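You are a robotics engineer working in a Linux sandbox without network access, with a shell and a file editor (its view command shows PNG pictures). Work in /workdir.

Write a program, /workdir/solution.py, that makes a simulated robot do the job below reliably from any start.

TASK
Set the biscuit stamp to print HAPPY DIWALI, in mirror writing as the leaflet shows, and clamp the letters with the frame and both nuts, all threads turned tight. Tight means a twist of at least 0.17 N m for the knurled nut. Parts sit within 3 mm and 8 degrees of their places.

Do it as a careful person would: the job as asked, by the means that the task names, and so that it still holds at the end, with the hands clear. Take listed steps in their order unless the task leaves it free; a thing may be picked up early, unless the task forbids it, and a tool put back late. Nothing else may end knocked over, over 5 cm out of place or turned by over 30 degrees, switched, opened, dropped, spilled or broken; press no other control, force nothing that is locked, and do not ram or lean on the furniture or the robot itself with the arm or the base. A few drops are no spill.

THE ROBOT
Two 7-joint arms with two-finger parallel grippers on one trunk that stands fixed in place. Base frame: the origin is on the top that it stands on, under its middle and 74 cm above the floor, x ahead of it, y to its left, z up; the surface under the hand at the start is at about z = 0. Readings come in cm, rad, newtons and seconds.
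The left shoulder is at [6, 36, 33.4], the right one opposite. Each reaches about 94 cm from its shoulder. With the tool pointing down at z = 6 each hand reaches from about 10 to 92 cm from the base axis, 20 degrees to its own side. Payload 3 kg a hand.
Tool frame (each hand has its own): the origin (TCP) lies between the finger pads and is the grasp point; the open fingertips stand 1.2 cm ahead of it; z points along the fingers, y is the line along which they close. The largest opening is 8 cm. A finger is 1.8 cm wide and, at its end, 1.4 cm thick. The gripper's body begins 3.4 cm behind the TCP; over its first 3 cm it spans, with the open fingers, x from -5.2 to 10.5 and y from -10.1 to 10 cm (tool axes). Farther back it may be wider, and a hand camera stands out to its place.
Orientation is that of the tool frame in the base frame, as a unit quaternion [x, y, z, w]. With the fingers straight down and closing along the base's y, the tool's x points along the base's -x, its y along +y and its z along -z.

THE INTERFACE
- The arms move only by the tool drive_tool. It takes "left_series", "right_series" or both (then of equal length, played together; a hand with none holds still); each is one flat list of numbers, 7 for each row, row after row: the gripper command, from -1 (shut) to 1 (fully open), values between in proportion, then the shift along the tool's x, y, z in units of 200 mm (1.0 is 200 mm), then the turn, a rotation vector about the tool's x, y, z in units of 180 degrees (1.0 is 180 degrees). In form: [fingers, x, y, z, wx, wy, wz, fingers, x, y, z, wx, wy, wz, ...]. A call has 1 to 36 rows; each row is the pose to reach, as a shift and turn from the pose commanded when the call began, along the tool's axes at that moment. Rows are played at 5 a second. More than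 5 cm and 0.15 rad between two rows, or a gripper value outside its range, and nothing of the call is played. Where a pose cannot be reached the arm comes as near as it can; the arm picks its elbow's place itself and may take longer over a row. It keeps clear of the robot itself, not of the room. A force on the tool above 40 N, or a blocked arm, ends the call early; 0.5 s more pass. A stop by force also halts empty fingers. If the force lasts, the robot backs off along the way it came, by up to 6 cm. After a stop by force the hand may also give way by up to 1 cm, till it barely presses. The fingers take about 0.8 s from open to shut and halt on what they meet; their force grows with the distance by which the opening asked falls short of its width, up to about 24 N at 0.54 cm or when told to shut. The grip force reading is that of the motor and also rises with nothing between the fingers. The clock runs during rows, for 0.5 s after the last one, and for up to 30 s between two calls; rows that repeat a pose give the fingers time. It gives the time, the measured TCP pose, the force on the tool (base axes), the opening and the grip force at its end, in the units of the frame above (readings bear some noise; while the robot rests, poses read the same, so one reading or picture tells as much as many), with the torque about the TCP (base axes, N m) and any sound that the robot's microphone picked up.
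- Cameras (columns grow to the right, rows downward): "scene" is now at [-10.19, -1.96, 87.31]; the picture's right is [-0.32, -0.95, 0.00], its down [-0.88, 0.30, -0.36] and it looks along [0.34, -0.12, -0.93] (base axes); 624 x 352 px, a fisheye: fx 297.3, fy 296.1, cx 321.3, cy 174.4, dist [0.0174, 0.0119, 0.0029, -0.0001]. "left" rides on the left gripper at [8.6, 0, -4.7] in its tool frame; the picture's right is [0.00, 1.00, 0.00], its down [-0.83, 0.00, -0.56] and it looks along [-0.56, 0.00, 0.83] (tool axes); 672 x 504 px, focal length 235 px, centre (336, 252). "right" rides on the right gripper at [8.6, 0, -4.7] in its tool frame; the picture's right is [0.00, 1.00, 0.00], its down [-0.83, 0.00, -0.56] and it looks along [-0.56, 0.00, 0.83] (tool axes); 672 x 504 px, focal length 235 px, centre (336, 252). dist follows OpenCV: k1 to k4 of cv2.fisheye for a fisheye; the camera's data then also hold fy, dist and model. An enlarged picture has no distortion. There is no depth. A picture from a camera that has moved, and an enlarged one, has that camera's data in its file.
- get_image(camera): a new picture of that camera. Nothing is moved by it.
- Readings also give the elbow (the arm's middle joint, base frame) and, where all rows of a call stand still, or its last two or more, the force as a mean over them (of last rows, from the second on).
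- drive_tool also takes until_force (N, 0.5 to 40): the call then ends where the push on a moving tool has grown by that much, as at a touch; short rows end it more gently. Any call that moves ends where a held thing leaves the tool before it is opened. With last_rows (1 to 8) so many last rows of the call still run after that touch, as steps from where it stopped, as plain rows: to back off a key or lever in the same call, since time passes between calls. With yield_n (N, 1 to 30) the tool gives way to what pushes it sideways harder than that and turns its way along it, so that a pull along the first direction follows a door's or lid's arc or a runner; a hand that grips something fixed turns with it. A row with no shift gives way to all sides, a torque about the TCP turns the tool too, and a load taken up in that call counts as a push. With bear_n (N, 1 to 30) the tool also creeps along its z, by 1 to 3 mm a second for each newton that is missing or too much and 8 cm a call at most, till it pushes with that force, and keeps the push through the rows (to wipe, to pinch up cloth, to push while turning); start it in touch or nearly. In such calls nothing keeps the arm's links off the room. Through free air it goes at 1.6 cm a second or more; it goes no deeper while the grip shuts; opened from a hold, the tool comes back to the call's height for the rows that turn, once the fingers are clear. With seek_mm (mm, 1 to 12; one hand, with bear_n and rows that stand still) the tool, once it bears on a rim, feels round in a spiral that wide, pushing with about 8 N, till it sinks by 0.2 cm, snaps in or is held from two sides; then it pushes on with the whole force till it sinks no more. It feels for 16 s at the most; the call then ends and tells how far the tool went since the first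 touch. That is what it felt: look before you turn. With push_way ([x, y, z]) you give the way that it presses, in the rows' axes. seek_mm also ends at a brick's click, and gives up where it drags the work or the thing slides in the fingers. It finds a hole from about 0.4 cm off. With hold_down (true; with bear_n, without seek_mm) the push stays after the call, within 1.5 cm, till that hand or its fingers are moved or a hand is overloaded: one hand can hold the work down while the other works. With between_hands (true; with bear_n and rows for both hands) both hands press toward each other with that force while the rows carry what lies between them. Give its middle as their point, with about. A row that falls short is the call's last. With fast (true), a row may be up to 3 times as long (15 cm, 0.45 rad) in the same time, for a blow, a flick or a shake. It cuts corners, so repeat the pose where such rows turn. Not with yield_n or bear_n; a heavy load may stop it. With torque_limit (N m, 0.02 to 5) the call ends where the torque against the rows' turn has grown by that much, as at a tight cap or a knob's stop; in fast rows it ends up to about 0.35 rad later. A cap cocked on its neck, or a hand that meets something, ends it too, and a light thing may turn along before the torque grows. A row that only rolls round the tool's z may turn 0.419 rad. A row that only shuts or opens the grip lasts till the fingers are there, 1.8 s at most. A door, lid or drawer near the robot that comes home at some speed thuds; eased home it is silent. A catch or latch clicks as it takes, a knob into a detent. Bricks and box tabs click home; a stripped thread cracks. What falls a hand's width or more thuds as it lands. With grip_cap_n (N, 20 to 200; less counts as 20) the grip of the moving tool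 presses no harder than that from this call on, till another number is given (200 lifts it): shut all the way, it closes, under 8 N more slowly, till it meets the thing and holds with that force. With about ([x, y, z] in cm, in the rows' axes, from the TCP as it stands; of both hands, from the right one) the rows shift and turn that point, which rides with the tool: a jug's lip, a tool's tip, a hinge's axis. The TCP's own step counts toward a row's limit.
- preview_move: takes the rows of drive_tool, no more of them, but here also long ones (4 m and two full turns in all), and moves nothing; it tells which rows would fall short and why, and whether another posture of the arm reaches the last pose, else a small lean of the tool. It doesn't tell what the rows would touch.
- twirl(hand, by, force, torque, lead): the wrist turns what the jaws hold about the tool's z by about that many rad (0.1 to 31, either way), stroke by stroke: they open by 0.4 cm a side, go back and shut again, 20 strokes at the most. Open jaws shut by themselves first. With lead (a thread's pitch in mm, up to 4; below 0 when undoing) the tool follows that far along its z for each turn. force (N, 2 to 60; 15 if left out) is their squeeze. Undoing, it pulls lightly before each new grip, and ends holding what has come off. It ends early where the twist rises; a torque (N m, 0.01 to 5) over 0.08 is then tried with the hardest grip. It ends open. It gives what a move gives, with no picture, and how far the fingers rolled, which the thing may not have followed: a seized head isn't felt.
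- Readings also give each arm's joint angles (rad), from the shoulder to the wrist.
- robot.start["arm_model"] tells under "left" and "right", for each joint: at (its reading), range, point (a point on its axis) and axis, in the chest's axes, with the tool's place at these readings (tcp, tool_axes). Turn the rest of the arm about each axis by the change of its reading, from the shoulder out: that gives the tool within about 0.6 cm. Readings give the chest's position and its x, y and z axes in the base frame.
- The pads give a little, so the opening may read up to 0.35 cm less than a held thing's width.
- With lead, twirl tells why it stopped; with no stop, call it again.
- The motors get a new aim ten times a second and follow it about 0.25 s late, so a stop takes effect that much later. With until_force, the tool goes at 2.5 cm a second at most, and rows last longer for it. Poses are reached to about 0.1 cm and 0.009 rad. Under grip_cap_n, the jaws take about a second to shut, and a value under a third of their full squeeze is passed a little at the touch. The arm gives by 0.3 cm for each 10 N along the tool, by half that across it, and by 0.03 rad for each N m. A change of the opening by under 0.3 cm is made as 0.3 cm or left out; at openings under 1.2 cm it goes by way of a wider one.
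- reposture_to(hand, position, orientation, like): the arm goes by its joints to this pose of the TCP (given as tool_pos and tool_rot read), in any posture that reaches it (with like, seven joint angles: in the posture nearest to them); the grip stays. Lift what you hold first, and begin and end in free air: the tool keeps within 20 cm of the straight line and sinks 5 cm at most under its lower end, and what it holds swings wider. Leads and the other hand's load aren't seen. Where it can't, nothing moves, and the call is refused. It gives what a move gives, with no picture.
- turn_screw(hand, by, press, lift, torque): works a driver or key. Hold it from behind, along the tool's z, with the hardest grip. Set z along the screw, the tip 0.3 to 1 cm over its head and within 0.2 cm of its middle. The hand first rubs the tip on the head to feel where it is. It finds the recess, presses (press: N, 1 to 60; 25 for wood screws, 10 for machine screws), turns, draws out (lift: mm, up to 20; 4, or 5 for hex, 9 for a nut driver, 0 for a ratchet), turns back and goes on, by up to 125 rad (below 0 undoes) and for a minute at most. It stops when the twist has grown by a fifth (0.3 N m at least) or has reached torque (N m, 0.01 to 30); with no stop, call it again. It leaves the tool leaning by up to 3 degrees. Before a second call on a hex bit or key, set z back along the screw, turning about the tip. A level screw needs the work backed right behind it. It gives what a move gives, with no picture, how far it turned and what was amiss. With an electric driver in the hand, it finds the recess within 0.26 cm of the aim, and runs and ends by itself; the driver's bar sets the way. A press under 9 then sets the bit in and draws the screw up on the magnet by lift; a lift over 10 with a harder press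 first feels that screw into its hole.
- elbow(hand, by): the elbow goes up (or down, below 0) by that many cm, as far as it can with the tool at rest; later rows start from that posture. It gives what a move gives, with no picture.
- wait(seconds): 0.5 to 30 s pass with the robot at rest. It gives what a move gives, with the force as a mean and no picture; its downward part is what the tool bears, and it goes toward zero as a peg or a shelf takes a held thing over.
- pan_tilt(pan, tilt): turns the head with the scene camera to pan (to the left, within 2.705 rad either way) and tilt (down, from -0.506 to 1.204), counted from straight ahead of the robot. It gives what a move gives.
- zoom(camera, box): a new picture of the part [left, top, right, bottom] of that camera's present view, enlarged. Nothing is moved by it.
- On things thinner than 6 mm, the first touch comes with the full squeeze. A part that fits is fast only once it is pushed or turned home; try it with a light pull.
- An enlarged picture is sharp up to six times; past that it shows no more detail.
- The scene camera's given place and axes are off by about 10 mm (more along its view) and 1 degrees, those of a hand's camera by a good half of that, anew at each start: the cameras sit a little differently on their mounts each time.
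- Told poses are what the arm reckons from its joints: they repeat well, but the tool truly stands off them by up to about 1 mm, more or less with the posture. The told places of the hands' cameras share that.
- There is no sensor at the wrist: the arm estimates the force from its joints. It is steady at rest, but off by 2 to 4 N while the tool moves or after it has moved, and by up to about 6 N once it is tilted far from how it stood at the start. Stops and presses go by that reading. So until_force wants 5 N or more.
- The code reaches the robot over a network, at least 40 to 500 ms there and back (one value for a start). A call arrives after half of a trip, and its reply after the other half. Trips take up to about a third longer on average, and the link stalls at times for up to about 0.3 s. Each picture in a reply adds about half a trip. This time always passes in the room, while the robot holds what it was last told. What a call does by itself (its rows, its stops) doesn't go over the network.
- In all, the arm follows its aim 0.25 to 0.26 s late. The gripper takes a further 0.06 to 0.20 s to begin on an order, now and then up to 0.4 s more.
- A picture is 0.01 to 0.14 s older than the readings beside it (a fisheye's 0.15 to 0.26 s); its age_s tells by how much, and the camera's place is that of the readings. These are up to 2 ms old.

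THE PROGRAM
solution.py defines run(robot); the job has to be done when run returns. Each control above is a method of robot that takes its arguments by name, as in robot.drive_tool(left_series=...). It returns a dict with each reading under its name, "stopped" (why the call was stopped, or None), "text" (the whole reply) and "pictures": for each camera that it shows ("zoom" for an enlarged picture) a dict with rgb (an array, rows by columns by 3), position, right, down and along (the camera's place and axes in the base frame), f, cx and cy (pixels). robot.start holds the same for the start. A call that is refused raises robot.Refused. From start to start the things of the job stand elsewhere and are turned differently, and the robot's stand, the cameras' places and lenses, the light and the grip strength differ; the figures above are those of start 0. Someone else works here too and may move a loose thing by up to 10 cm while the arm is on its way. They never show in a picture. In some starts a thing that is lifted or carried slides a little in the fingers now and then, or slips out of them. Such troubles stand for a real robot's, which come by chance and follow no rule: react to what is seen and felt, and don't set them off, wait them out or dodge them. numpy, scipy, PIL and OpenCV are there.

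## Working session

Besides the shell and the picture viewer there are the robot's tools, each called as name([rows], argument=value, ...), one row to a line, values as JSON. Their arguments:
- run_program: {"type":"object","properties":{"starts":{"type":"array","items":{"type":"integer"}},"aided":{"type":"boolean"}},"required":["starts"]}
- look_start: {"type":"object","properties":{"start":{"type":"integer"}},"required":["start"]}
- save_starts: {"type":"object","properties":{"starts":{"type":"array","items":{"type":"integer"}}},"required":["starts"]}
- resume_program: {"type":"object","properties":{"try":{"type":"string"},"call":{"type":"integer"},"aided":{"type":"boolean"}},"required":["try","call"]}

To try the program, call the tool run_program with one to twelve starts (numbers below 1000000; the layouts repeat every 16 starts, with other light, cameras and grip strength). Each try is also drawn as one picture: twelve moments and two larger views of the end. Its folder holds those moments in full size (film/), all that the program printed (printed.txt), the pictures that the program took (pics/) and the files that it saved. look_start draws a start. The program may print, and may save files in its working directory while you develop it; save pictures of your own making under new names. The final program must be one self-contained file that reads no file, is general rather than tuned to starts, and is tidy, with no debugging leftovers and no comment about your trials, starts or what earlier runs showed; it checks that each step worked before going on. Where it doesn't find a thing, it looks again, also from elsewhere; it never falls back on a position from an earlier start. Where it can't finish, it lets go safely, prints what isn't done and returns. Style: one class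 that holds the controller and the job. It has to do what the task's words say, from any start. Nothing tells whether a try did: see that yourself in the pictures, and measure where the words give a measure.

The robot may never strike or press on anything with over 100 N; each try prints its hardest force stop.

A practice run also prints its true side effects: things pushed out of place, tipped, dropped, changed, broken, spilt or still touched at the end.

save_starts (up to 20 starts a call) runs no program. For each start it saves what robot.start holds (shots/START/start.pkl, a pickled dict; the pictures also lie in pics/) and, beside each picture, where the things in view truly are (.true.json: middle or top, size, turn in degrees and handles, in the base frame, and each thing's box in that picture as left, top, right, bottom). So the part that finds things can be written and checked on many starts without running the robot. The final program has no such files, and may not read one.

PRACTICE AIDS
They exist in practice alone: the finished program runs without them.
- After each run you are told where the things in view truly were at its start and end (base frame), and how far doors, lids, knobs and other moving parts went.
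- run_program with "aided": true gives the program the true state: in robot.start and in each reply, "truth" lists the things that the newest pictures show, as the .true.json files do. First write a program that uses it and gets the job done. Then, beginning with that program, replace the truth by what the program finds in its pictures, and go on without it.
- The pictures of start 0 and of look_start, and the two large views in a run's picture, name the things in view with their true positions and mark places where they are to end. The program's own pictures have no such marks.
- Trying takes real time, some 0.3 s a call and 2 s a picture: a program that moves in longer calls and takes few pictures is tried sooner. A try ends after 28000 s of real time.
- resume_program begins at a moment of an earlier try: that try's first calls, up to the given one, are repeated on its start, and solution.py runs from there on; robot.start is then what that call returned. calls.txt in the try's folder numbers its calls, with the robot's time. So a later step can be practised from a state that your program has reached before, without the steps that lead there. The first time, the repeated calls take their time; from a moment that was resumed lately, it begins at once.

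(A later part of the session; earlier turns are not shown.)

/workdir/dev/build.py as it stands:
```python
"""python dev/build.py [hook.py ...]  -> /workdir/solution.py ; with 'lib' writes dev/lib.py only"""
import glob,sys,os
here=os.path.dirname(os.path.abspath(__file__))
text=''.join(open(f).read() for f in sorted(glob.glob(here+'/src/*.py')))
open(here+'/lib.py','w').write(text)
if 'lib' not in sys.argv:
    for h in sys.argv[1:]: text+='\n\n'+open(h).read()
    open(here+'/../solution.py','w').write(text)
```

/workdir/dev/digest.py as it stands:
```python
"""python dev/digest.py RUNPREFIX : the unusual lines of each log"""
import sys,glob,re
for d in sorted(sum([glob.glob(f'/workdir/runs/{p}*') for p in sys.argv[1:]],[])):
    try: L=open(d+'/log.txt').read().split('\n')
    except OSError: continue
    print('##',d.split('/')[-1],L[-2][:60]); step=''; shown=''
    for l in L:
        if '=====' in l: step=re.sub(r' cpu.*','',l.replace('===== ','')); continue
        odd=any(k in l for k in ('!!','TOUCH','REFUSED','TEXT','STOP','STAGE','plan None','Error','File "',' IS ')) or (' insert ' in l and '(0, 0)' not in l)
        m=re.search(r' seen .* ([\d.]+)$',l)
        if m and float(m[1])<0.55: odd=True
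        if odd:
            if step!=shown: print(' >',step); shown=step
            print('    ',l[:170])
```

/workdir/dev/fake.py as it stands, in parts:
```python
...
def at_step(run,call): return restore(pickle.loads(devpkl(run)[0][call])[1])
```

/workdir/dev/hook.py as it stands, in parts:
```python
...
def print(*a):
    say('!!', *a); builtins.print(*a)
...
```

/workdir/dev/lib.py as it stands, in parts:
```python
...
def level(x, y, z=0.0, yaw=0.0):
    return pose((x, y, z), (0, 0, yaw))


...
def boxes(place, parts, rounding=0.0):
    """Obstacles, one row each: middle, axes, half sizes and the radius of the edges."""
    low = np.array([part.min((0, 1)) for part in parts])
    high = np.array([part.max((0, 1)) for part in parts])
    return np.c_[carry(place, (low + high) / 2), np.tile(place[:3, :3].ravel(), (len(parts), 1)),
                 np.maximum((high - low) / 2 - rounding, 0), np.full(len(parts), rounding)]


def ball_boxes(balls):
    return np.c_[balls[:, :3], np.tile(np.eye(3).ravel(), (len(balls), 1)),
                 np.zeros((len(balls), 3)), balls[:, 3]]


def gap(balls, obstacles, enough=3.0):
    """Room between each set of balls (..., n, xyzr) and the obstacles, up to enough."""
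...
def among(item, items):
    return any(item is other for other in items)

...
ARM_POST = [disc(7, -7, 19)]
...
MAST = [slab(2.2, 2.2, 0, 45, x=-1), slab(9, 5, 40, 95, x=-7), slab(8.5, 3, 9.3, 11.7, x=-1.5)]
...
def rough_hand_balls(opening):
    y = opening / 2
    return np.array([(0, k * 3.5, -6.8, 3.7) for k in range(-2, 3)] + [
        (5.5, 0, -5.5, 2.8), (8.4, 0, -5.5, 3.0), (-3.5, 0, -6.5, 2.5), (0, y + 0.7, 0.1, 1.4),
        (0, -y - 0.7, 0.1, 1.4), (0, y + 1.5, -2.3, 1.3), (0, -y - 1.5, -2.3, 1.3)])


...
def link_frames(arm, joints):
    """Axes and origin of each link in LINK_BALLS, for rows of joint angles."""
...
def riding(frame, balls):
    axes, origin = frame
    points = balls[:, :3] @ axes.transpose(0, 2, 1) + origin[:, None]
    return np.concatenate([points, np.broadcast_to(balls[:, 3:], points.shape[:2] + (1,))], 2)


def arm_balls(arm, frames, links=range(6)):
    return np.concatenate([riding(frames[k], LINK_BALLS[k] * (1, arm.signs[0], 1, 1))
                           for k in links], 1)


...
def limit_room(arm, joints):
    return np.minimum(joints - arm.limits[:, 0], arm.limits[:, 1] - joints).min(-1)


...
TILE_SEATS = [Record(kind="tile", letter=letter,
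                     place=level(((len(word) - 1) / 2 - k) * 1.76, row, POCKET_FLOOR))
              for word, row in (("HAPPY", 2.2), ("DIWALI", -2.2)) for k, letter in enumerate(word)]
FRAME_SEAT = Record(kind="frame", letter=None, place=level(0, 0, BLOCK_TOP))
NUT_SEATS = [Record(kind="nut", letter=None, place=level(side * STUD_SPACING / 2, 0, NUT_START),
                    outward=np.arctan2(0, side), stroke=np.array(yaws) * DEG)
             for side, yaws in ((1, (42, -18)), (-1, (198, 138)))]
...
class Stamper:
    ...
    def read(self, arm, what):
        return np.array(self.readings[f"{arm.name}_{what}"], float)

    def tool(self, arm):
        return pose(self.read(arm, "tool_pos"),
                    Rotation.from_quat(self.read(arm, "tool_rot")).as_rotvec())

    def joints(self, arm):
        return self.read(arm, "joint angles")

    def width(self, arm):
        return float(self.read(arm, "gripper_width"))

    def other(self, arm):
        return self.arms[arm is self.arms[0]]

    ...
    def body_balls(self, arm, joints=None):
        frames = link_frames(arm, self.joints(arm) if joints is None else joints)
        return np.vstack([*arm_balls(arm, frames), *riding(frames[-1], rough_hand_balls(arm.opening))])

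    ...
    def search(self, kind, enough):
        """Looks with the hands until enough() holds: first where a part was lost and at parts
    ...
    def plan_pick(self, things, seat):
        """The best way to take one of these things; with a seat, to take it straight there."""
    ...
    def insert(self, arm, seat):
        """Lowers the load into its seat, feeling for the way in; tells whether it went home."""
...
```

```bash
cd /workdir; python dev/digest.py 025
```

```text
## 025_start0 [442 519s] END cpu35 pics126
 > [237 311s] placing the L tile
     [239 315s] REFUSED reposture_to it found no way there; nothing moved
     [241 316s] REFUSED reposture_to it found no way there; nothing moved
     [243 319s] REFUSED reposture_to it found no way there; nothing moved
     [245 321s] REFUSED reposture_to it found no way there; nothing moved
     [247 323s] REFUSED reposture_to it found no way there; nothing moved
     [249 324s] REFUSED reposture_to it found no way there; nothing moved
     [249 324s] !! While placing the L tile: the left arm can't get there.
 > [313 419s] placing the frame
     [316 424s] REFUSED reposture_to it found no way there; nothing moved
     [318 426s] REFUSED reposture_to it found no way there; nothing moved
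     [320 427s] REFUSED reposture_to it found no way there; nothing moved
     [322 429s] REFUSED reposture_to it found no way there; nothing moved
     [324 430s] REFUSED reposture_to it found no way there; nothing moved
     [326 431s] REFUSED reposture_to it found no way there; nothing moved
     [326 431s] !! While placing the frame: the left arm can't get there.
 > [337 436s] placing the frame
     [339 443s] REFUSED reposture_to it found no way there; nothing moved
     [341 444s] REFUSED reposture_to it found no way there; nothing moved
     [343 445s] REFUSED reposture_to it found no way there; nothing moved
     [345 446s] REFUSED reposture_to it found no way there; nothing moved
     [347 448s] REFUSED reposture_to it found no way there; nothing moved
     [349 449s] REFUSED reposture_to it found no way there; nothing moved
     [349 449s] !! While placing the frame: the left arm can't get there.
 > [360 453s] placing the frame
     [362 460s] REFUSED reposture_to it found no way there; nothing moved
     [364 461s] REFUSED reposture_to it found no way there; nothing moved
     [366 462s] REFUSED reposture_to it found no way there; nothing moved
     [368 464s] REFUSED reposture_to it found no way there; nothing moved
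     [370 465s] REFUSED reposture_to it found no way there; nothing moved
     [372 466s] REFUSED reposture_to it found no way there; nothing moved
     [372 466s] !! While placing the frame: the left arm can't get there.
 > [383 470s] placing the frame
     [385 476s] REFUSED reposture_to it found no way there; nothing moved
     [387 478s] REFUSED reposture_to it found no way there; nothing moved
     [389 479s] REFUSED reposture_to it found no way there; nothing moved
     [391 480s] REFUSED reposture_to it found no way there; nothing moved
     [393 481s] REFUSED reposture_to it found no way there; nothing moved
     [395 482s] REFUSED reposture_to it found no way there; nothing moved
     [395 482s] !! While placing the frame: the left arm can't get there.
 > [405 485s] placing the frame
     [407 492s] REFUSED reposture_to it found no way there; nothing moved
     [409 494s] REFUSED reposture_to it found no way there; nothing moved
     [411 495s] REFUSED reposture_to it found no way there; nothing moved
     [413 496s] REFUSED reposture_to it found no way there; nothing moved
     [415 497s] REFUSED reposture_to it found no way there; nothing moved
     [417 498s] REFUSED reposture_to it found no way there; nothing moved
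     [417 498s] !! While placing the frame: the left arm can't get there.
 > [428 502s] placing the frame
     [430 509s] REFUSED reposture_to it found no way there; nothing moved
     [432 510s] REFUSED reposture_to it found no way there; nothing moved
     [434 512s] REFUSED reposture_to it found no way there; nothing moved
     [436 513s] REFUSED reposture_to it found no way there; nothing moved
     [438 514s] REFUSED reposture_to it found no way there; nothing moved
     [440 515s] REFUSED reposture_to it found no way there; nothing moved
     [440 515s] !! While placing the frame: the left arm can't get there.
 > [442 519s] taking the hands away
     [442 519s] !! Not done: placing the frame, placing the nut, placing the nut, tightening a nut, tightening a nut.
## 025_start11 [389 490s] END cpu38 pics120
 > [194 265s] placing the W tile
     [194 265s] plan right W[ 48.63 -10.87   1.22]-112 q0.93 cost1.5 pitch-0 yaw158 open2.5 STAGE 
     [197 271s] plan right W[ 48.52 -10.86   1.23]-112 q0.92 cost-0.3 pitch0 yaw158 open2.5 STAGE at hand
 > [250 349s] placing the L tile
     [260 352s] plan left tile[ 23.64 -40.91   1.17]170 q0.95 cost2.7 pitch-10 yaw80 open2.5 STAGE 
     [262 361s] REFUSED reposture_to it found no way there; nothing moved
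     [264 362s] REFUSED reposture_to it found no way there; nothing moved
     [266 364s] REFUSED reposture_to it found no way there; nothing moved
     [268 366s] REFUSED reposture_to it found no way there; nothing moved
     [270 367s] REFUSED reposture_to it found no way there; nothing moved
     [272 368s] REFUSED reposture_to it found no way there; nothing moved
     [272 368s] !! While placing the L tile: the left arm can't get there.
 > [290 391s] placing the L tile
     [290 391s] plan left tile[ 23.64 -40.91   1.17]164 q0.93 cost2.6 pitch-20 yaw74 open2.5 STAGE 
     [291 391s] REFUSED reposture_to it found no way there; nothing moved
     [292 391s] REFUSED reposture_to it found no way there; nothing moved
     [294 394s] REFUSED reposture_to it found no way there; nothing moved
     [296 395s] REFUSED reposture_to it found no way there; nothing moved
     [298 397s] REFUSED reposture_to it found no way there; nothing moved
     [300 398s] REFUSED reposture_to it found no way there; nothing moved
     [300 398s] !! While placing the L tile: the left arm can't get there.
 > [310 402s] placing the L tile
     [310 402s] plan left tile[ 23.64 -40.91   1.17]170 q0.93 cost2.8 pitch-10 yaw80 open2.5 STAGE 
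     [312 410s] REFUSED reposture_to it found no way there; nothing moved
     [313 410s] REFUSED reposture_to it found no way there; nothing moved
     [315 413s] REFUSED reposture_to it found no way there; nothing moved
     [317 414s] REFUSED reposture_to it found no way there; nothing moved
     [319 416s] REFUSED reposture_to it found no way there; nothing moved
     [321 417s] REFUSED reposture_to it found no way there; nothing moved
     [321 417s] !! While placing the L tile: the left arm can't get there.
 > [332 424s] placing the L tile
     [332 424s] plan left tile[ 23.65 -40.91   1.17]169 q0.93 cost2.8 pitch-10 yaw79 open2.5 STAGE 
     [334 432s] REFUSED reposture_to it found no way there; nothing moved
     [335 432s] REFUSED reposture_to it found no way there; nothing moved
     [337 435s] REFUSED reposture_to it found no way there; nothing moved
     [339 436s] REFUSED reposture_to it found no way there; nothing moved
     [341 439s] REFUSED reposture_to it found no way there; nothing moved
     [343 440s] REFUSED reposture_to it found no way there; nothing moved
     [343 440s] !! While placing the L tile: the left arm can't get there.
 > [354 446s] placing the L tile
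     [354 446s] plan left tile[ 23.64 -40.91   1.17]170 q0.93 cost2.7 pitch-10 yaw80 open2.5 STAGE 
     [356 455s] REFUSED reposture_to it found no way there; nothing moved
     [357 455s] REFUSED reposture_to it found no way there; nothing moved
     [359 457s] REFUSED reposture_to it found no way there; nothing moved
     [361 459s] REFUSED reposture_to it found no way there; nothing moved
     [363 461s] REFUSED reposture_to it found no way there; nothing moved
     [365 462s] REFUSED reposture_to it found no way there; nothing moved
     [365 462s] !! While placing the L tile: the left arm can't get there.
 > [376 467s] placing the L tile
     [376 467s] plan left tile[ 23.63 -40.91   1.17]170 q0.93 cost2.7 pitch-10 yaw80 open2.5 STAGE 
     [378 477s] REFUSED reposture_to it found no way there; nothing moved
     [379 477s] REFUSED reposture_to it found no way there; nothing moved
     [381 480s] REFUSED reposture_to it found no way there; nothing moved
     [383 481s] REFUSED reposture_to it found no way there; nothing moved
     [385 483s] REFUSED reposture_to it found no way there; nothing moved
     [387 484s] REFUSED reposture_to it found no way there; nothing moved
     [387 484s] !! While placing the L tile: the left arm can't get there.
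 > [389 490s] taking the hands away
     [389 490s] !! Not done: placing the L tile, placing the I tile, placing the frame, placing the nut, placing the nut, tightening a nut, tightening a nut.
## 025_start12 [483 905s] END cpu22 pics98
 > [246 320s] placing the L tile
     [246 320s] plan right L[ 59.34 -30.55   1.22]16 q0.73 cost3.3 pitch-30 yaw-74 open2.5 STAGE 
     [251 333s] plan right L[ 59.3  -30.5    1.23]17 q0.93 cost1.9 pitch-30 yaw-73 open2.5 STAGE at hand
 > [286 391s] placing the I tile
     [286 391s] plan right I[10.18 -0.3   1.22]-141 q0.94 cost3.5 pitch-30 yaw-6 open3.4 STAGE 
     [289 398s] plan right I[10.05 -0.33  1.23]-141 q0.95 cost2.3 pitch-30 yaw-6 open3.4 STAGE at hand
 > [483 905s] taking the hands away
     [483 905s] !! The stamp is set and clamped.
## 025_start13 [877 1303s] END cpu68 pics273
 > [154 205s] placing the D tile
     [154 205s] plan left D[43.81 18.94  1.62]-97 q0.87 cost0.1 pitch0 yaw173 open2.5 STAGE 
     [157 210s] plan left D[44.02 19.17  1.61]-98 q0.87 cost-0.3 pitch0 yaw172 open2.5 STAGE at hand
 > [211 290s] placing the W tile
     [211 290s] plan left tile[ 19.99 -23.89   0.75]-66 tilt90 q0.84 cost9.2 pitch0 yaw-1 open3.4 STAGE 
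     [216 298s] look left L[ 16.89 -29.75   1.22]-70 q0.93 err[0.09 0.05 0.02]0; tile[ 20.12 -23.83   0.75]-145 tilt90 q0.86 err[ 0.02  0.07 -0.05]37 IS W
     [216 298s] plan left tile[ 20.12 -23.83   0.75]-145 tilt90 q0.86 cost9.0 pitch0 yaw178 open3.5 STAGE 
     [220 306s] look left L[ 16.92 -29.73   1.2 ]-70 q0.94 err[0.12 0.07 0.  ]0; tile[ 20.18 -23.8    0.76]87 tilt90 q0.73 err[ 0.08  0.1  -0.04]89 IS W
     [220 306s] plan left tile[ 20.18 -23.8    0.76]87 tilt90 q0.73 cost8.3 pitch10 yaw179 open3.4 STAGE at hand
     [233 328s] look left tile[20.08  0.01  0.75]-115 tilt90 q0.79 err[ 0.28 -0.09 -0.05]-85 IS W; A[22.77 -7.48  1.22]-162 q0.97 err[-0.13  0.02  0.02]1
     [233 328s] plan left tile[20.08  0.01  0.75]-115 tilt90 q0.79 cost7.2 pitch0 yaw150 open3.6 STAGE at hand
     [247 350s] look left tile[20.35  0.91  0.75]165 tilt90 q0.78 err[-0.15  0.01 -0.05]-75 IS W; A[22.77 -7.48  1.22]-162 q0.97 err[-0.13  0.02  0.02]1
     [247 350s] plan left tile[20.35  0.91  0.75]165 tilt90 q0.78 cost8.5 pitch0 yaw60 open3.6 STAGE 
     [251 356s] look left tile[20.35  0.85  0.76]80 tilt90 q0.62 err[-0.15 -0.05 -0.04]20 IS W
     [251 356s] plan left tile[20.35  0.85  0.76]80 tilt90 q0.62 cost7.1 pitch0 yaw60 open3.6 STAGE at hand
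     [265 378s] look left tile[20.32  0.74  0.75]148 tilt90 q0.79 err[-0.08  0.04 -0.05]88 IS W; A[22.77 -7.48  1.22]-162 q0.97 err[-0.13  0.02  0.02]1
     [265 378s] plan left tile[20.32  0.74  0.75]148 tilt90 q0.79 cost8.5 pitch0 yaw60 open3.6 STAGE 
     [269 383s] look left tile[20.31  0.69  0.76]139 tilt90 q0.72 err[-0.09 -0.01 -0.04]79 IS W
     [269 383s] plan left tile[20.31  0.69  0.76]139 tilt90 q0.72 cost7.1 pitch0 yaw60 open3.6 STAGE at hand
     [283 404s] look left tile[20.38  0.76  0.75]152 tilt90 q0.78 err[-0.12  0.06 -0.05]-87 IS W; A[22.77 -7.48  1.22]-162 q0.97 err[-0.13  0.02  0.02]1
     [283 404s] plan left tile[20.38  0.76  0.75]152 tilt90 q0.78 cost8.5 pitch0 yaw60 open3.6 STAGE 
     [287 410s] look left tile[20.34  0.67  0.76]143 tilt90 q0.74 err[-0.16 -0.03 -0.04]84 IS W
     [287 410s] plan left tile[20.34  0.67  0.76]143 tilt90 q0.74 cost7.1 pitch0 yaw60 open3.6 STAGE at hand
     [301 432s] look left tile[20.36  0.79  0.75]149 tilt90 q0.77 err[-0.04 -0.01 -0.05]90 IS W; A[22.77 -7.48  1.22]-162 q0.97 err[-0.13  0.02  0.02]1
     [301 432s] plan left tile[20.36  0.79  0.75]149 tilt90 q0.77 cost8.5 pitch0 yaw59 open3.6 STAGE 
     [305 437s] look left tile[20.34  0.75  0.76]139 tilt90 q0.71 err[-0.06 -0.05 -0.04]80 IS W
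     [305 437s] plan left tile[20.34  0.75  0.76]139 tilt90 q0.71 cost7.1 pitch0 yaw59 open3.6 STAGE at hand
     [319 459s] look left tile[20.33  0.75  0.75]153 tilt90 q0.80 err[-0.07  0.05 -0.05]-87 IS W; A[22.77 -7.48  1.22]-162 q0.97 err[-0.13  0.02  0.02]1
     [319 459s] !! While placing the W tile: the W tile can't be got hold of.
 > [334 474s] placing the W tile
     [334 474s] plan right tile[20.19  0.61  0.75]-62 tilt90 q0.90 cost1.8 pitch40 yaw-119 open3.6 STAGE 
     [338 481s] look right tile[20.22  0.53  0.76]50 tilt90 q0.71 err[-0.18 -0.17 -0.04]-10 IS W
     [338 481s] plan right tile[20.22  0.53  0.76]50 tilt90 q0.71 cost0.9 pitch40 yaw-120 open3.6 STAGE at hand
     [343 489s] !! While placing the W tile: no room to put the tile down.
 > [343 489s] sorting things out
     [354 495s] !! While sorting things out: no room to put the tile down.
 > [354 495s] placing the W tile
     [467 684s] !! While placing the W tile: no W tile is to be found.
 > [467 684s] sorting things out
     [478 688s] !! While sorting things out: no room to put the tile down.
 > [478 688s] placing the W tile
     [491 704s] plan left tile[ 33.99 -31.67   1.57]135 q0.44 cost2.0 pitch-10 yaw45 open2.5 STAGE 
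     [609 899s] !! While placing the W tile: no W tile is to be found.
 > [609 899s] sorting things out
     [620 904s] !! While sorting things out: no room to put the tile down.
 > [620 904s] placing the W tile
     [733 1088s] !! While placing the W tile: no W tile is to be found.
 > [733 1088s] sorting things out
     [744 1093s] !! While sorting things out: no room to put the tile down.
 > [744 1093s] placing the W tile
     [757 1109s] plan left tile[ 33.96 -31.8    1.57]157 q0.48 cost2.0 pitch-10 yaw67 open2.5 STAGE 
     [875 1298s] !! While placing the W tile: no W tile is to be found.
 > [877 1303s] taking the hands away
     [877 1303s] !! While taking the hands away: no room to put the tile down.
     [877 1303s] !! While taking the hands away: no room to put the tile down.
     [877 1303s] !! While taking the hands away: no room to put the tile down.
     [877 1303s] !! Not done: placing the W tile, placing the A tile, placing the L tile, placing the I tile, placing the frame, placing the nut, placing the nut, tightening a
## 025_start14 [432 547s] END cpu33 pics116
 > [113 150s] placing the P tile
     [113 150s] plan right P[44.08 -2.03  1.22]141 q0.93 cost2.2 pitch-0 yaw-174 open3.4 STAGE 
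     [116 156s] plan right P[43.99 -2.04  1.21]141 q0.95 cost1.0 pitch-0 yaw171 open3.4 STAGE at hand
 > [257 368s] placing the L tile
     [278 399s] insert (0.09, 0) h2.20 [ 0.01 -0.04  2.2 ] [-0.3  0.1  0.5] True
     [284 407s] insert (-0.09, 0) h0.74 [ 0.02 -0.02  0.74] [-1.   0.7  1.2] True
     [292 418s] insert (0, 0.08) h-0.04 [-0.02 -0.03 -0.04] [ 0.1 -0.1  1.3] True
 > [296 421s] placing the I tile
     [299 428s] REFUSED reposture_to it found no way there; nothing moved
     [301 429s] REFUSED reposture_to it found no way there; nothing moved
     [303 430s] REFUSED reposture_to it found no way there; nothing moved
< truncated lines 200-271 >
...ED reposture_to it found no way there; nothing moved
     [181 205s] !! While placing the D tile: the left arm can't get there.
 > [181 205s] sorting things out
     [182 205s] REFUSED reposture_to it found no way there; nothing moved
     [183 205s] REFUSED reposture_to it found no way there; nothing moved
     [184 205s] REFUSED reposture_to it found no way there; nothing moved
     [185 205s] REFUSED reposture_to it found no way there; nothing moved
     [186 205s] REFUSED reposture_to it found no way there; nothing moved
     [187 205s] REFUSED reposture_to it found no way there; nothing moved
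     [187 205s] !! While sorting things out: the left arm can't get there.
 > [187 205s] placing the D tile
     [188 205s] REFUSED reposture_to it found no way there; nothing moved
     [189 205s] REFUSED reposture_to it found no way there; nothing moved
     [190 205s] REFUSED reposture_to it found no way there; nothing moved
     [191 205s] REFUSED reposture_to it found no way there; nothing moved
     [192 205s] REFUSED reposture_to it found no way there; nothing moved
     [193 205s] REFUSED reposture_to it found no way there; nothing moved
     [193 205s] !! While placing the D tile: the left arm can't get there.
 > [193 205s] sorting things out
     [194 205s] REFUSED reposture_to it found no way there; nothing moved
     [195 205s] REFUSED reposture_to it found no way there; nothing moved
     [196 205s] REFUSED reposture_to it found no way there; nothing moved
     [197 205s] REFUSED reposture_to it found no way there; nothing moved
     [198 205s] REFUSED reposture_to it found no way there; nothing moved
     [199 205s] REFUSED reposture_to it found no way there; nothing moved
     [199 205s] !! While sorting things out: the left arm can't get there.
 > [199 205s] placing the D tile
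     [200 205s] REFUSED reposture_to it found no way there; nothing moved
     [201 205s] REFUSED reposture_to it found no way there; nothing moved
     [202 205s] REFUSED reposture_to it found no way there; nothing moved
     [203 205s] REFUSED reposture_to it found no way there; nothing moved
     [204 205s] REFUSED reposture_to it found no way there; nothing moved
     [205 205s] REFUSED reposture_to it found no way there; nothing moved
     [205 205s] !! While placing the D tile: the left arm can't get there.
 > [205 205s] sorting things out
     [206 205s] REFUSED reposture_to it found no way there; nothing moved
     [207 205s] REFUSED reposture_to it found no way there; nothing moved
     [208 205s] REFUSED reposture_to it found no way there; nothing moved
     [209 205s] REFUSED reposture_to it found no way there; nothing moved
     [210 205s] REFUSED reposture_to it found no way there; nothing moved
     [211 205s] REFUSED reposture_to it found no way there; nothing moved
     [211 205s] !! While sorting things out: the left arm can't get there.
 > [211 205s] placing the D tile
     [212 205s] REFUSED reposture_to it found no way there; nothing moved
     [213 205s] REFUSED reposture_to it found no way there; nothing moved
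     [214 205s] REFUSED reposture_to it found no way there; nothing moved
     [215 205s] REFUSED reposture_to it found no way there; nothing moved
     [216 205s] REFUSED reposture_to it found no way there; nothing moved
     [217 205s] REFUSED reposture_to it found no way there; nothing moved
     [217 205s] !! While placing the D tile: the left arm can't get there.
 > [217 205s] sorting things out
     [218 205s] REFUSED reposture_to it found no way there; nothing moved
     [219 205s] REFUSED reposture_to it found no way there; nothing moved
     [220 205s] REFUSED reposture_to it found no way there; nothing moved
     [221 205s] REFUSED reposture_to it found no way there; nothing moved
     [222 205s] REFUSED reposture_to it found no way there; nothing moved
     [223 205s] REFUSED reposture_to it found no way there; nothing moved
     [223 205s] !! While sorting things out: the left arm can't get there.
 > [223 205s] placing the D tile
     [224 205s] REFUSED reposture_to it found no way there; nothing moved
     [225 205s] REFUSED reposture_to it found no way there; nothing moved
     [226 205s] REFUSED reposture_to it found no way there; nothing moved
     [227 205s] REFUSED reposture_to it found no way there; nothing moved
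     [228 205s] REFUSED reposture_to it found no way there; nothing moved
     [229 205s] REFUSED reposture_to it found no way there; nothing moved
     [229 205s] !! While placing the D tile: the left arm can't get there.
 > [229 205s] taking the hands away
     [230 205s] REFUSED reposture_to it found no way there; nothing moved
     [231 205s] REFUSED reposture_to it found no way there; nothing moved
     [232 205s] REFUSED reposture_to it found no way there; nothing moved
     [233 205s] REFUSED reposture_to it found no way there; nothing moved
     [234 205s] REFUSED reposture_to it found no way there; nothing moved
     [235 205s] REFUSED reposture_to it found no way there; nothing moved
     [235 205s] !! While taking the hands away: the left arm can't get there.
 > [235 205s] taking the hands away
     [236 205s] REFUSED reposture_to it found no way there; nothing moved
     [237 205s] REFUSED reposture_to it found no way there; nothing moved
     [238 205s] REFUSED reposture_to it found no way there; nothing moved
     [239 205s] REFUSED reposture_to it found no way there; nothing moved
     [240 205s] REFUSED reposture_to it found no way there; nothing moved
     [241 205s] REFUSED reposture_to it found no way there; nothing moved
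     [241 205s] !! While taking the hands away: the left arm can't get there.
 > [241 205s] taking the hands away
     [242 205s] REFUSED reposture_to it found no way there; nothing moved
     [243 205s] REFUSED reposture_to it found no way there; nothing moved
     [244 205s] REFUSED reposture_to it found no way there; nothing moved
     [245 205s] REFUSED reposture_to it found no way there; nothing moved
     [246 205s] REFUSED reposture_to it found no way there; nothing moved
     [247 205s] REFUSED reposture_to it found no way there; nothing moved
     [247 205s] !! While taking the hands away: the left arm can't get there.
 > [247 205s] taking the hands away
     [248 205s] REFUSED reposture_to it found no way there; nothing moved
     [249 205s] REFUSED reposture_to it found no way there; nothing moved
     [250 205s] REFUSED reposture_to it found no way there; nothing moved
     [251 205s] REFUSED reposture_to it found no way there; nothing moved
     [252 205s] REFUSED reposture_to it found no way there; nothing moved
     [253 205s] REFUSED reposture_to it found no way there; nothing moved
     [253 205s] !! While taking the hands away: the left arm can't get there.
 > [253 205s] taking the hands away
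     [254 205s] REFUSED reposture_to it found no way there; nothing moved
     [255 205s] REFUSED reposture_to it found no way there; nothing moved
     [256 205s] REFUSED reposture_to it found no way there; nothing moved
     [257 205s] REFUSED reposture_to it found no way there; nothing moved
     [258 205s] REFUSED reposture_to it found no way there; nothing moved
     [259 205s] REFUSED reposture_to it found no way there; nothing moved
     [259 205s] !! While taking the hands away: the left arm can't get there.
 > [259 205s] taking the hands away
     [260 205s] REFUSED reposture_to it found no way there; nothing moved
     [261 205s] REFUSED reposture_to it found no way there; nothing moved
     [262 205s] REFUSED reposture_to it found no way there; nothing moved
     [263 205s] REFUSED reposture_to it found no way there; nothing moved
     [264 205s] REFUSED reposture_to it found no way there; nothing moved
     [265 205s] REFUSED reposture_to it found no way there; nothing moved
     [265 205s] !! While taking the hands away: the left arm can't get there.
     [265 205s] !! Not done: placing the D tile, placing the I tile, placing the W tile, placing the A tile, placing the L tile, placing the I tile, checking the stamp, placin
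## 025_start6 [483 626s] END cpu54 pics148
 > [92 106s] placing the P tile
     [96 114s] look right I[27.63 12.54  1.23]42 q0.99 err[ 0.13 -0.16  0.03]-0; P[24.56 17.8   1.22]158 q0.88 err[ 0.06 -0.1   0.02]-1; tile[17.78 21.71  1.17]89 q0.95 err[-0
 > [214 288s] placing the A tile
     [214 288s] plan right tile[17.78 21.71  1.17]89 q0.95 cost1.1 pitch0 yaw-91 open2.9 STAGE 
 > [312 443s] placing the nut
     [334 476s] insert (0.09, 0) h0.32 [-0.06  0.05  0.32] [-0.5  0.  -0.7] True
     [338 481s] insert (-0.09, 0) h0.09 [-0.02  0.05  0.09] [-1.1  1.  -1. ] True
 > [343 486s] placing the nut
     [343 486s] plan None
     [347 498s] plan None
     [382 556s] insert (0.09, 0) h0.54 [-0.02 -0.08  0.54] [-1.3 -0.5 -0.6] True
     [387 562s] insert (-0.09, 0) h0.21 [0.05 0.02 0.21] [-1.  -0.2 -0.6] True
     [396 571s] insert (0, 0.08) h0.39 [-0.02  0.01  0.39] [ 0.5 -1.2 -0.1] True
     [401 576s] insert (0, -0.08) h0.69 [-0.06 -0.06  0.69] [-0.1  0.9 -0.8] True
     [407 583s] insert (0.18, 0) h0.39 [-0.05 -0.08  0.39] [-0.4 -0.6  0.2] True
     [412 588s] insert (-0.18, 0) h0.41 [ 0.02 -0.01  0.41] [-0.9 -0.2 -1. ] True
     [416 591s] !! While placing the nut: the nut didn't go into its place.
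 > [416 591s] sorting things out
     [427 595s] !! While sorting things out: no room to put the nut down.
 > [427 595s] placing the nut
     [446 620s] plan None
     [446 620s] !! While placing the nut: the nut is out of reach.
 > [446 620s] sorting things out
     [456 626s] !! While sorting things out: no room to put the nut down.
 > [456 626s] placing the nut
     [456 626s] plan None
     [456 626s] !! While placing the nut: the nut is out of reach.
 > [456 626s] sorting things out
     [465 626s] !! While sorting things out: no room to put the nut down.
 > [465 626s] placing the nut
     [465 626s] plan None
     [465 626s] !! While placing the nut: the nut is out of reach.
 > [465 626s] sorting things out
     [474 626s] !! While sorting things out: no room to put the nut down.
 > [474 626s] placing the nut
     [474 626s] plan None
     [474 626s] !! While placing the nut: the nut is out of reach.
 > [474 626s] sorting things out
     [483 626s] !! While sorting things out: no room to put the nut down.
 > [483 626s] placing the nut
     [483 626s] plan None
     [483 626s] !! While placing the nut: the nut is out of reach.
 > [483 626s] taking the hands away
     [483 626s] !! While taking the hands away: no room to put the nut down.
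     [483 626s] !! While taking the hands away: no room to put the nut down.
     [483 626s] !! While taking the hands away: no room to put the nut down.
     [483 626s] !! Not done: placing the nut, tightening a nut, tightening a nut.
## 025_start9 [328 427s] END cpu35 pics100
 > [199 289s] placing the W tile
     [199 289s] plan left W[ 17.45 -34.18   1.22]145 q0.96 cost3.7 pitch-20 yaw25 open3.2 STAGE 
     [201 292s] REFUSED reposture_to it found no way there; nothing moved
     [203 294s] REFUSED reposture_to it found no way there; nothing moved
     [205 296s] REFUSED reposture_to it found no way there; nothing moved
     [207 297s] REFUSED reposture_to it found no way there; nothing moved
     [209 299s] REFUSED reposture_to it found no way there; nothing moved
     [211 301s] REFUSED reposture_to it found no way there; nothing moved
     [211 301s] !! While placing the W tile: the left arm can't get there.
 > [225 316s] placing the W tile
     [225 316s] plan left W[ 17.45 -34.19   1.22]145 q0.96 cost3.7 pitch-20 yaw25 open3.2 STAGE 
     [226 316s] REFUSED reposture_to it found no way there; nothing moved
     [228 320s] REFUSED reposture_to it found no way there; nothing moved
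     [230 322s] REFUSED reposture_to it found no way there; nothing moved
     [232 324s] REFUSED reposture_to it found no way there; nothing moved
     [234 326s] REFUSED reposture_to it found no way there; nothing moved
     [236 327s] REFUSED reposture_to it found no way there; nothing moved
     [236 327s] !! While placing the W tile: the left arm can't get there.
 > [247 332s] placing the W tile
     [247 332s] plan left W[ 17.45 -34.18   1.22]145 q0.96 cost3.8 pitch-20 yaw25 open3.2 STAGE 
     [249 342s] REFUSED reposture_to it found no way there; nothing moved
     [251 344s] REFUSED reposture_to it found no way there; nothing moved
     [253 346s] REFUSED reposture_to it found no way there; nothing moved
     [255 347s] REFUSED reposture_to it found no way there; nothing moved
     [257 349s] REFUSED reposture_to it found no way there; nothing moved
     [259 350s] REFUSED reposture_to it found no way there; nothing moved
     [259 350s] !! While placing the W tile: the left arm can't get there.
 > [270 356s] placing the W tile
     [270 356s] plan left W[ 17.45 -34.18   1.22]145 q0.96 cost3.8 pitch-20 yaw25 open3.2 STAGE 
     [272 367s] REFUSED reposture_to it found no way there; nothing moved
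     [274 369s] REFUSED reposture_to it found no way there; nothing moved
     [275 369s] REFUSED reposture_to it found no way there; nothing moved
     [277 371s] REFUSED reposture_to it found no way there; nothing moved
     [279 373s] REFUSED reposture_to it found no way there; nothing moved
     [281 374s] REFUSED reposture_to it found no way there; nothing moved
     [281 374s] !! While placing the W tile: the left arm can't get there.
 > [292 380s] placing the W tile
     [292 380s] plan left W[ 17.45 -34.18   1.22]145 q0.96 cost3.8 pitch-20 yaw25 open3.2 STAGE 
     [294 391s] REFUSED reposture_to it found no way there; nothing moved
     [296 393s] REFUSED reposture_to it found no way there; nothing moved
     [297 393s] REFUSED reposture_to it found no way there; nothing moved
     [299 395s] REFUSED reposture_to it found no way there; nothing moved
     [301 396s] REFUSED reposture_to it found no way there; nothing moved
     [303 398s] REFUSED reposture_to it found no way there; nothing moved
     [303 398s] !! While placing the W tile: the left arm can't get there.
 > [314 403s] placing the W tile
     [314 403s] plan left W[ 17.45 -34.19   1.22]145 q0.96 cost3.8 pitch-20 yaw25 open3.2 STAGE 
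     [316 414s] REFUSED reposture_to it found no way there; nothing moved
     [318 415s] REFUSED reposture_to it found no way there; nothing moved
     [320 417s] REFUSED reposture_to it found no way there; nothing moved
     [322 418s] REFUSED reposture_to it found no way there; nothing moved
     [324 420s] REFUSED reposture_to it found no way there; nothing moved
     [326 421s] REFUSED reposture_to it found no way there; nothing moved
     [326 421s] !! While placing the W tile: the left arm can't get there.
 > [328 427s] taking the hands away
     [328 427s] !! Not done: placing the W tile, placing the A tile, placing the L tile, placing the I tile, placing the frame, placing the nut, placing the nut, tightening a 
```

```bash
cd /workdir; cat > dev/digest.py <<'E'
"""python dev/digest.py RUNPREFIX : the unusual lines of each log"""
import sys,glob,re
cap=int(sys.argv[1])
for d in sorted(sum([glob.glob(f'/workdir/runs/{p}*') for p in sys.argv[2:]],[])):
    try: L=open(d+'/log.txt').read().split('\n')
    except OSError: continue
    print('##',d.split('/')[-1],L[-2][:40]); step=''; shown=''; out=[]; last=''
    for l in L:
        if '=====' in l: step=re.sub(r' cpu.*','',l.replace('===== ','')); continue
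        odd=any(k in l for k in ('!!','TOUCH','REFUSED','TEXT','STOP','plan None','Error','File "','drag')) or ('STAGE at' in l) or (' insert ' in l and '(0, 0)' not in l)
        m=re.search(r' seen .* ([\d.]+)$',l)
        if m and float(m[1])<0.55: odd=True
        if 'set and clamped' in l: odd=False
        key=l.split('] ',1)[-1][:25]
        if odd and (key!=last or 'insert' in key):
            if step!=shown: out.append(' > '+step); shown=step
            out.append('    '+l[:125]); last=key
    print('\n'.join(out[:cap]))
E
cat > /tmp/q6.py <<'E'
import sys; sys.path.insert(0,'/workdir/dev')
from fake import *
def meas(c,a,J):
    fr=link_frames(a,J); hand=riding(fr[-1],rough_hand_balls(c.width(a))); o=c.other(a)
    outer=np.concatenate([arm_balls(a,fr,(4,5)),hand],1); inner=arm_balls(a,fr,(0,1))[:,None]; ou=outer[:,:,None]
    own=(np.linalg.norm(ou[...,:3]-inner[...,:3],axis=3)-ou[...,3]-inner[...,3]).min()
    whole=np.concatenate([arm_balls(a,fr,range(1,6)),hand],1); fore=np.concatenate([arm_balls(a,fr,range(2,6)),hand],1)
    g=lambda b,O:gap(b,O,30).min()
    return f"own{own:.1f} other{g(whole,ball_boxes(c.body_balls(o))):.1f} post{g(fore,boxes(level(*a.shoulder[:2]),ARM_POST,7)):.1f} opost{g(whole,boxes(level(*o.shoulder[:2]),ARM_POST,7)):.1f} mast{g(whole,boxes(np.eye(4),MAST,1)):.1f} lim{limit_room(a,J).min():.2f}"
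seats=TILE_SEATS+[FRAME_SEAT]+NUT_SEATS
if __name__=='__main__':
  for run,call in (('025_start0',237),('025_start0',313),('025_start9',199),('025_start11',290),('025_start14',296),('025_start12',286),('025_start12',246),('025_start13',211)):
    c=at_step(run,call); seat=[s for s in seats if not among(s,c.seated)][0]
    th=[t for t in c.things if (t.kind,t.letter)==(seat.kind,seat.letter)] or [t for t in c.things if (t.kind,t.letter)==(seat.kind,None)]
    p=th[0].letter==seat.letter and c.plan_pick(th,seat) or c.plan_pick(th,None); a=p.arm
    c.readings=dict(c.readings); c.readings[c.other(a).name+'_joint angles']=c.other(a).rest
    print(run,call,a.name,p.stops[0][:3,3],p.joints[0],meas(c,a,p.joints[:1]))
  import re
  for run,call in (('025_start2',181),('025_start0',249)):
    c=at_step(run,call); a=c.arms[0]; print(run,c.tool(a)[:3,3],c.joints(a),meas(c,a,c.joints(a)[None]))
E
python /tmp/q6.py; grep -v REFUSED runs/025_start2/log.txt | sed -n '/placing the D/,$p' | head -12 | cut -c1-200;  grep -v REFUSED runs/025_start0/log.txt | sed -n '/placing the L/,$p' | grep "plan\|!!\|====" | head -8 | cut -c1-200
```

```text
025_start0 237 left [ 24.84 -37.74   8.05] [ 0.78  1.27  0.97  1.12 -1.    1.2   1.11] own27.5 other1.1 post30.0 opost2.3 mast12.7 lim0.46
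025_start0 313 left [ 23.33 -27.38   8.67] [ 0.85  0.74  0.53  1.77 -0.67  0.8   0.15] own27.5 other3.0 post30.0 opost2.5 mast9.4 lim0.99
025_start9 199 left [ 18.75 -33.57   8.07] [ 0.62  1.08  0.88  1.57 -0.58  0.79 -1.13] own27.5 other2.6 post30.0 opost2.9 mast16.4 lim0.65
025_start11 290 left [ 24.02 -39.53   8.02] [ 0.91  1.    0.51  1.42 -0.41  0.53 -0.37] own27.5 other2.2 post30.0 opost1.5 mast9.1 lim0.73
025_start14 296 right [17.06 28.88  8.07] [ 0.54  1.01  0.92  1.73 -0.56  0.82 -1.37] own27.5 other3.6 post30.0 opost3.1 mast15.3 lim0.72
025_start12 286 right [12.27 -0.51  8.17] [ 1.23  0.13  0.04  2.69  0.92  0.66 -2.61] own20.3 other16.3 post18.9 opost21.0 mast4.0 lim0.34
025_start12 246 right [ 59.9  -32.57   8.17] [-0.39  0.51  0.34  2.11  0.47  0.79 -2.29] own27.5 other30.0 post30.0 opost30.0 mast27.1 lim0.93
025_start13 211 left [ 19.99 -23.89   7.4 ] [ 1.08  0.6   0.26  1.95 -0.25  0.61 -1.65] own27.5 other3.4 post30.0 opost4.3 mast5.1 lim1.08
025_start2 [32.93 42.33  9.53] [-0.44  0.19  0.55  2.68  2.36 -0.39 -0.91] own11.4 other30.0 post10.5 opost30.0 mast25.8 lim0.19
025_start0 [ 29.56 -36.22   9.61] [ 0.73  1.21  0.91  1.14 -0.92  1.19  1.02] own27.5 other4.6 post30.0 opost7.5 mast14.0 lim0.52
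[152 184s] ===== placing the D tile cpu8 pics46
[152 184s] plan left D[32.97 42.79  1.22]166 q0.87 cost2.5 pitch-10 yaw-104 open2.5 STAGE 
[157 194s] tray [-0.    0.21] 0.84
[157 194s] look left D[33.07 43.    1.21]170 q0.93 err[0.07 0.   0.01]2
[157 194s] plan left D[33.07 43.    1.21]170 q0.93 cost1.0 pitch-10 yaw-100 open2.5 STAGE at hand
[161 201s] grip 1.42 1.5 [-0.12 -0.04 -0.03] [ 0.5 -0.9  0.3]
[168 203s] !! While placing the D tile: the left arm can't get there.
[168 203s] ===== sorting things out cpu10 pics47
[175 205s] !! While sorting things out: the left arm can't get there.
[175 205s] ===== placing the D tile cpu10 pics47
[181 205s] !! While placing the D tile: the left arm can't get there.
[181 205s] ===== sorting things out cpu10 pics47
[237 311s] ===== placing the L tile cpu10 pics62
[237 311s] plan left L[ 25.05 -37.88   1.22]-33 q0.90 cost2.6 pitch-0 yaw147 open2.9 direct 
[249 324s] !! While placing the L tile: the left arm can't get there.
[249 324s] ===== sorting things out cpu12 pics62
[263 337s] ===== placing the L tile cpu14 pics72
[263 337s] plan left L[ 25.04 -37.88   1.22]-34 q0.88 cost3.5 pitch-10 yaw-34 open2.9 direct 
[269 351s] plan left L[ 25.08 -38.11   1.22]-32 q0.94 cost1.9 pitch0 yaw-32 open2.9 direct at hand
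[286 376s] ===== placing the I tile cpu17 pics76
```

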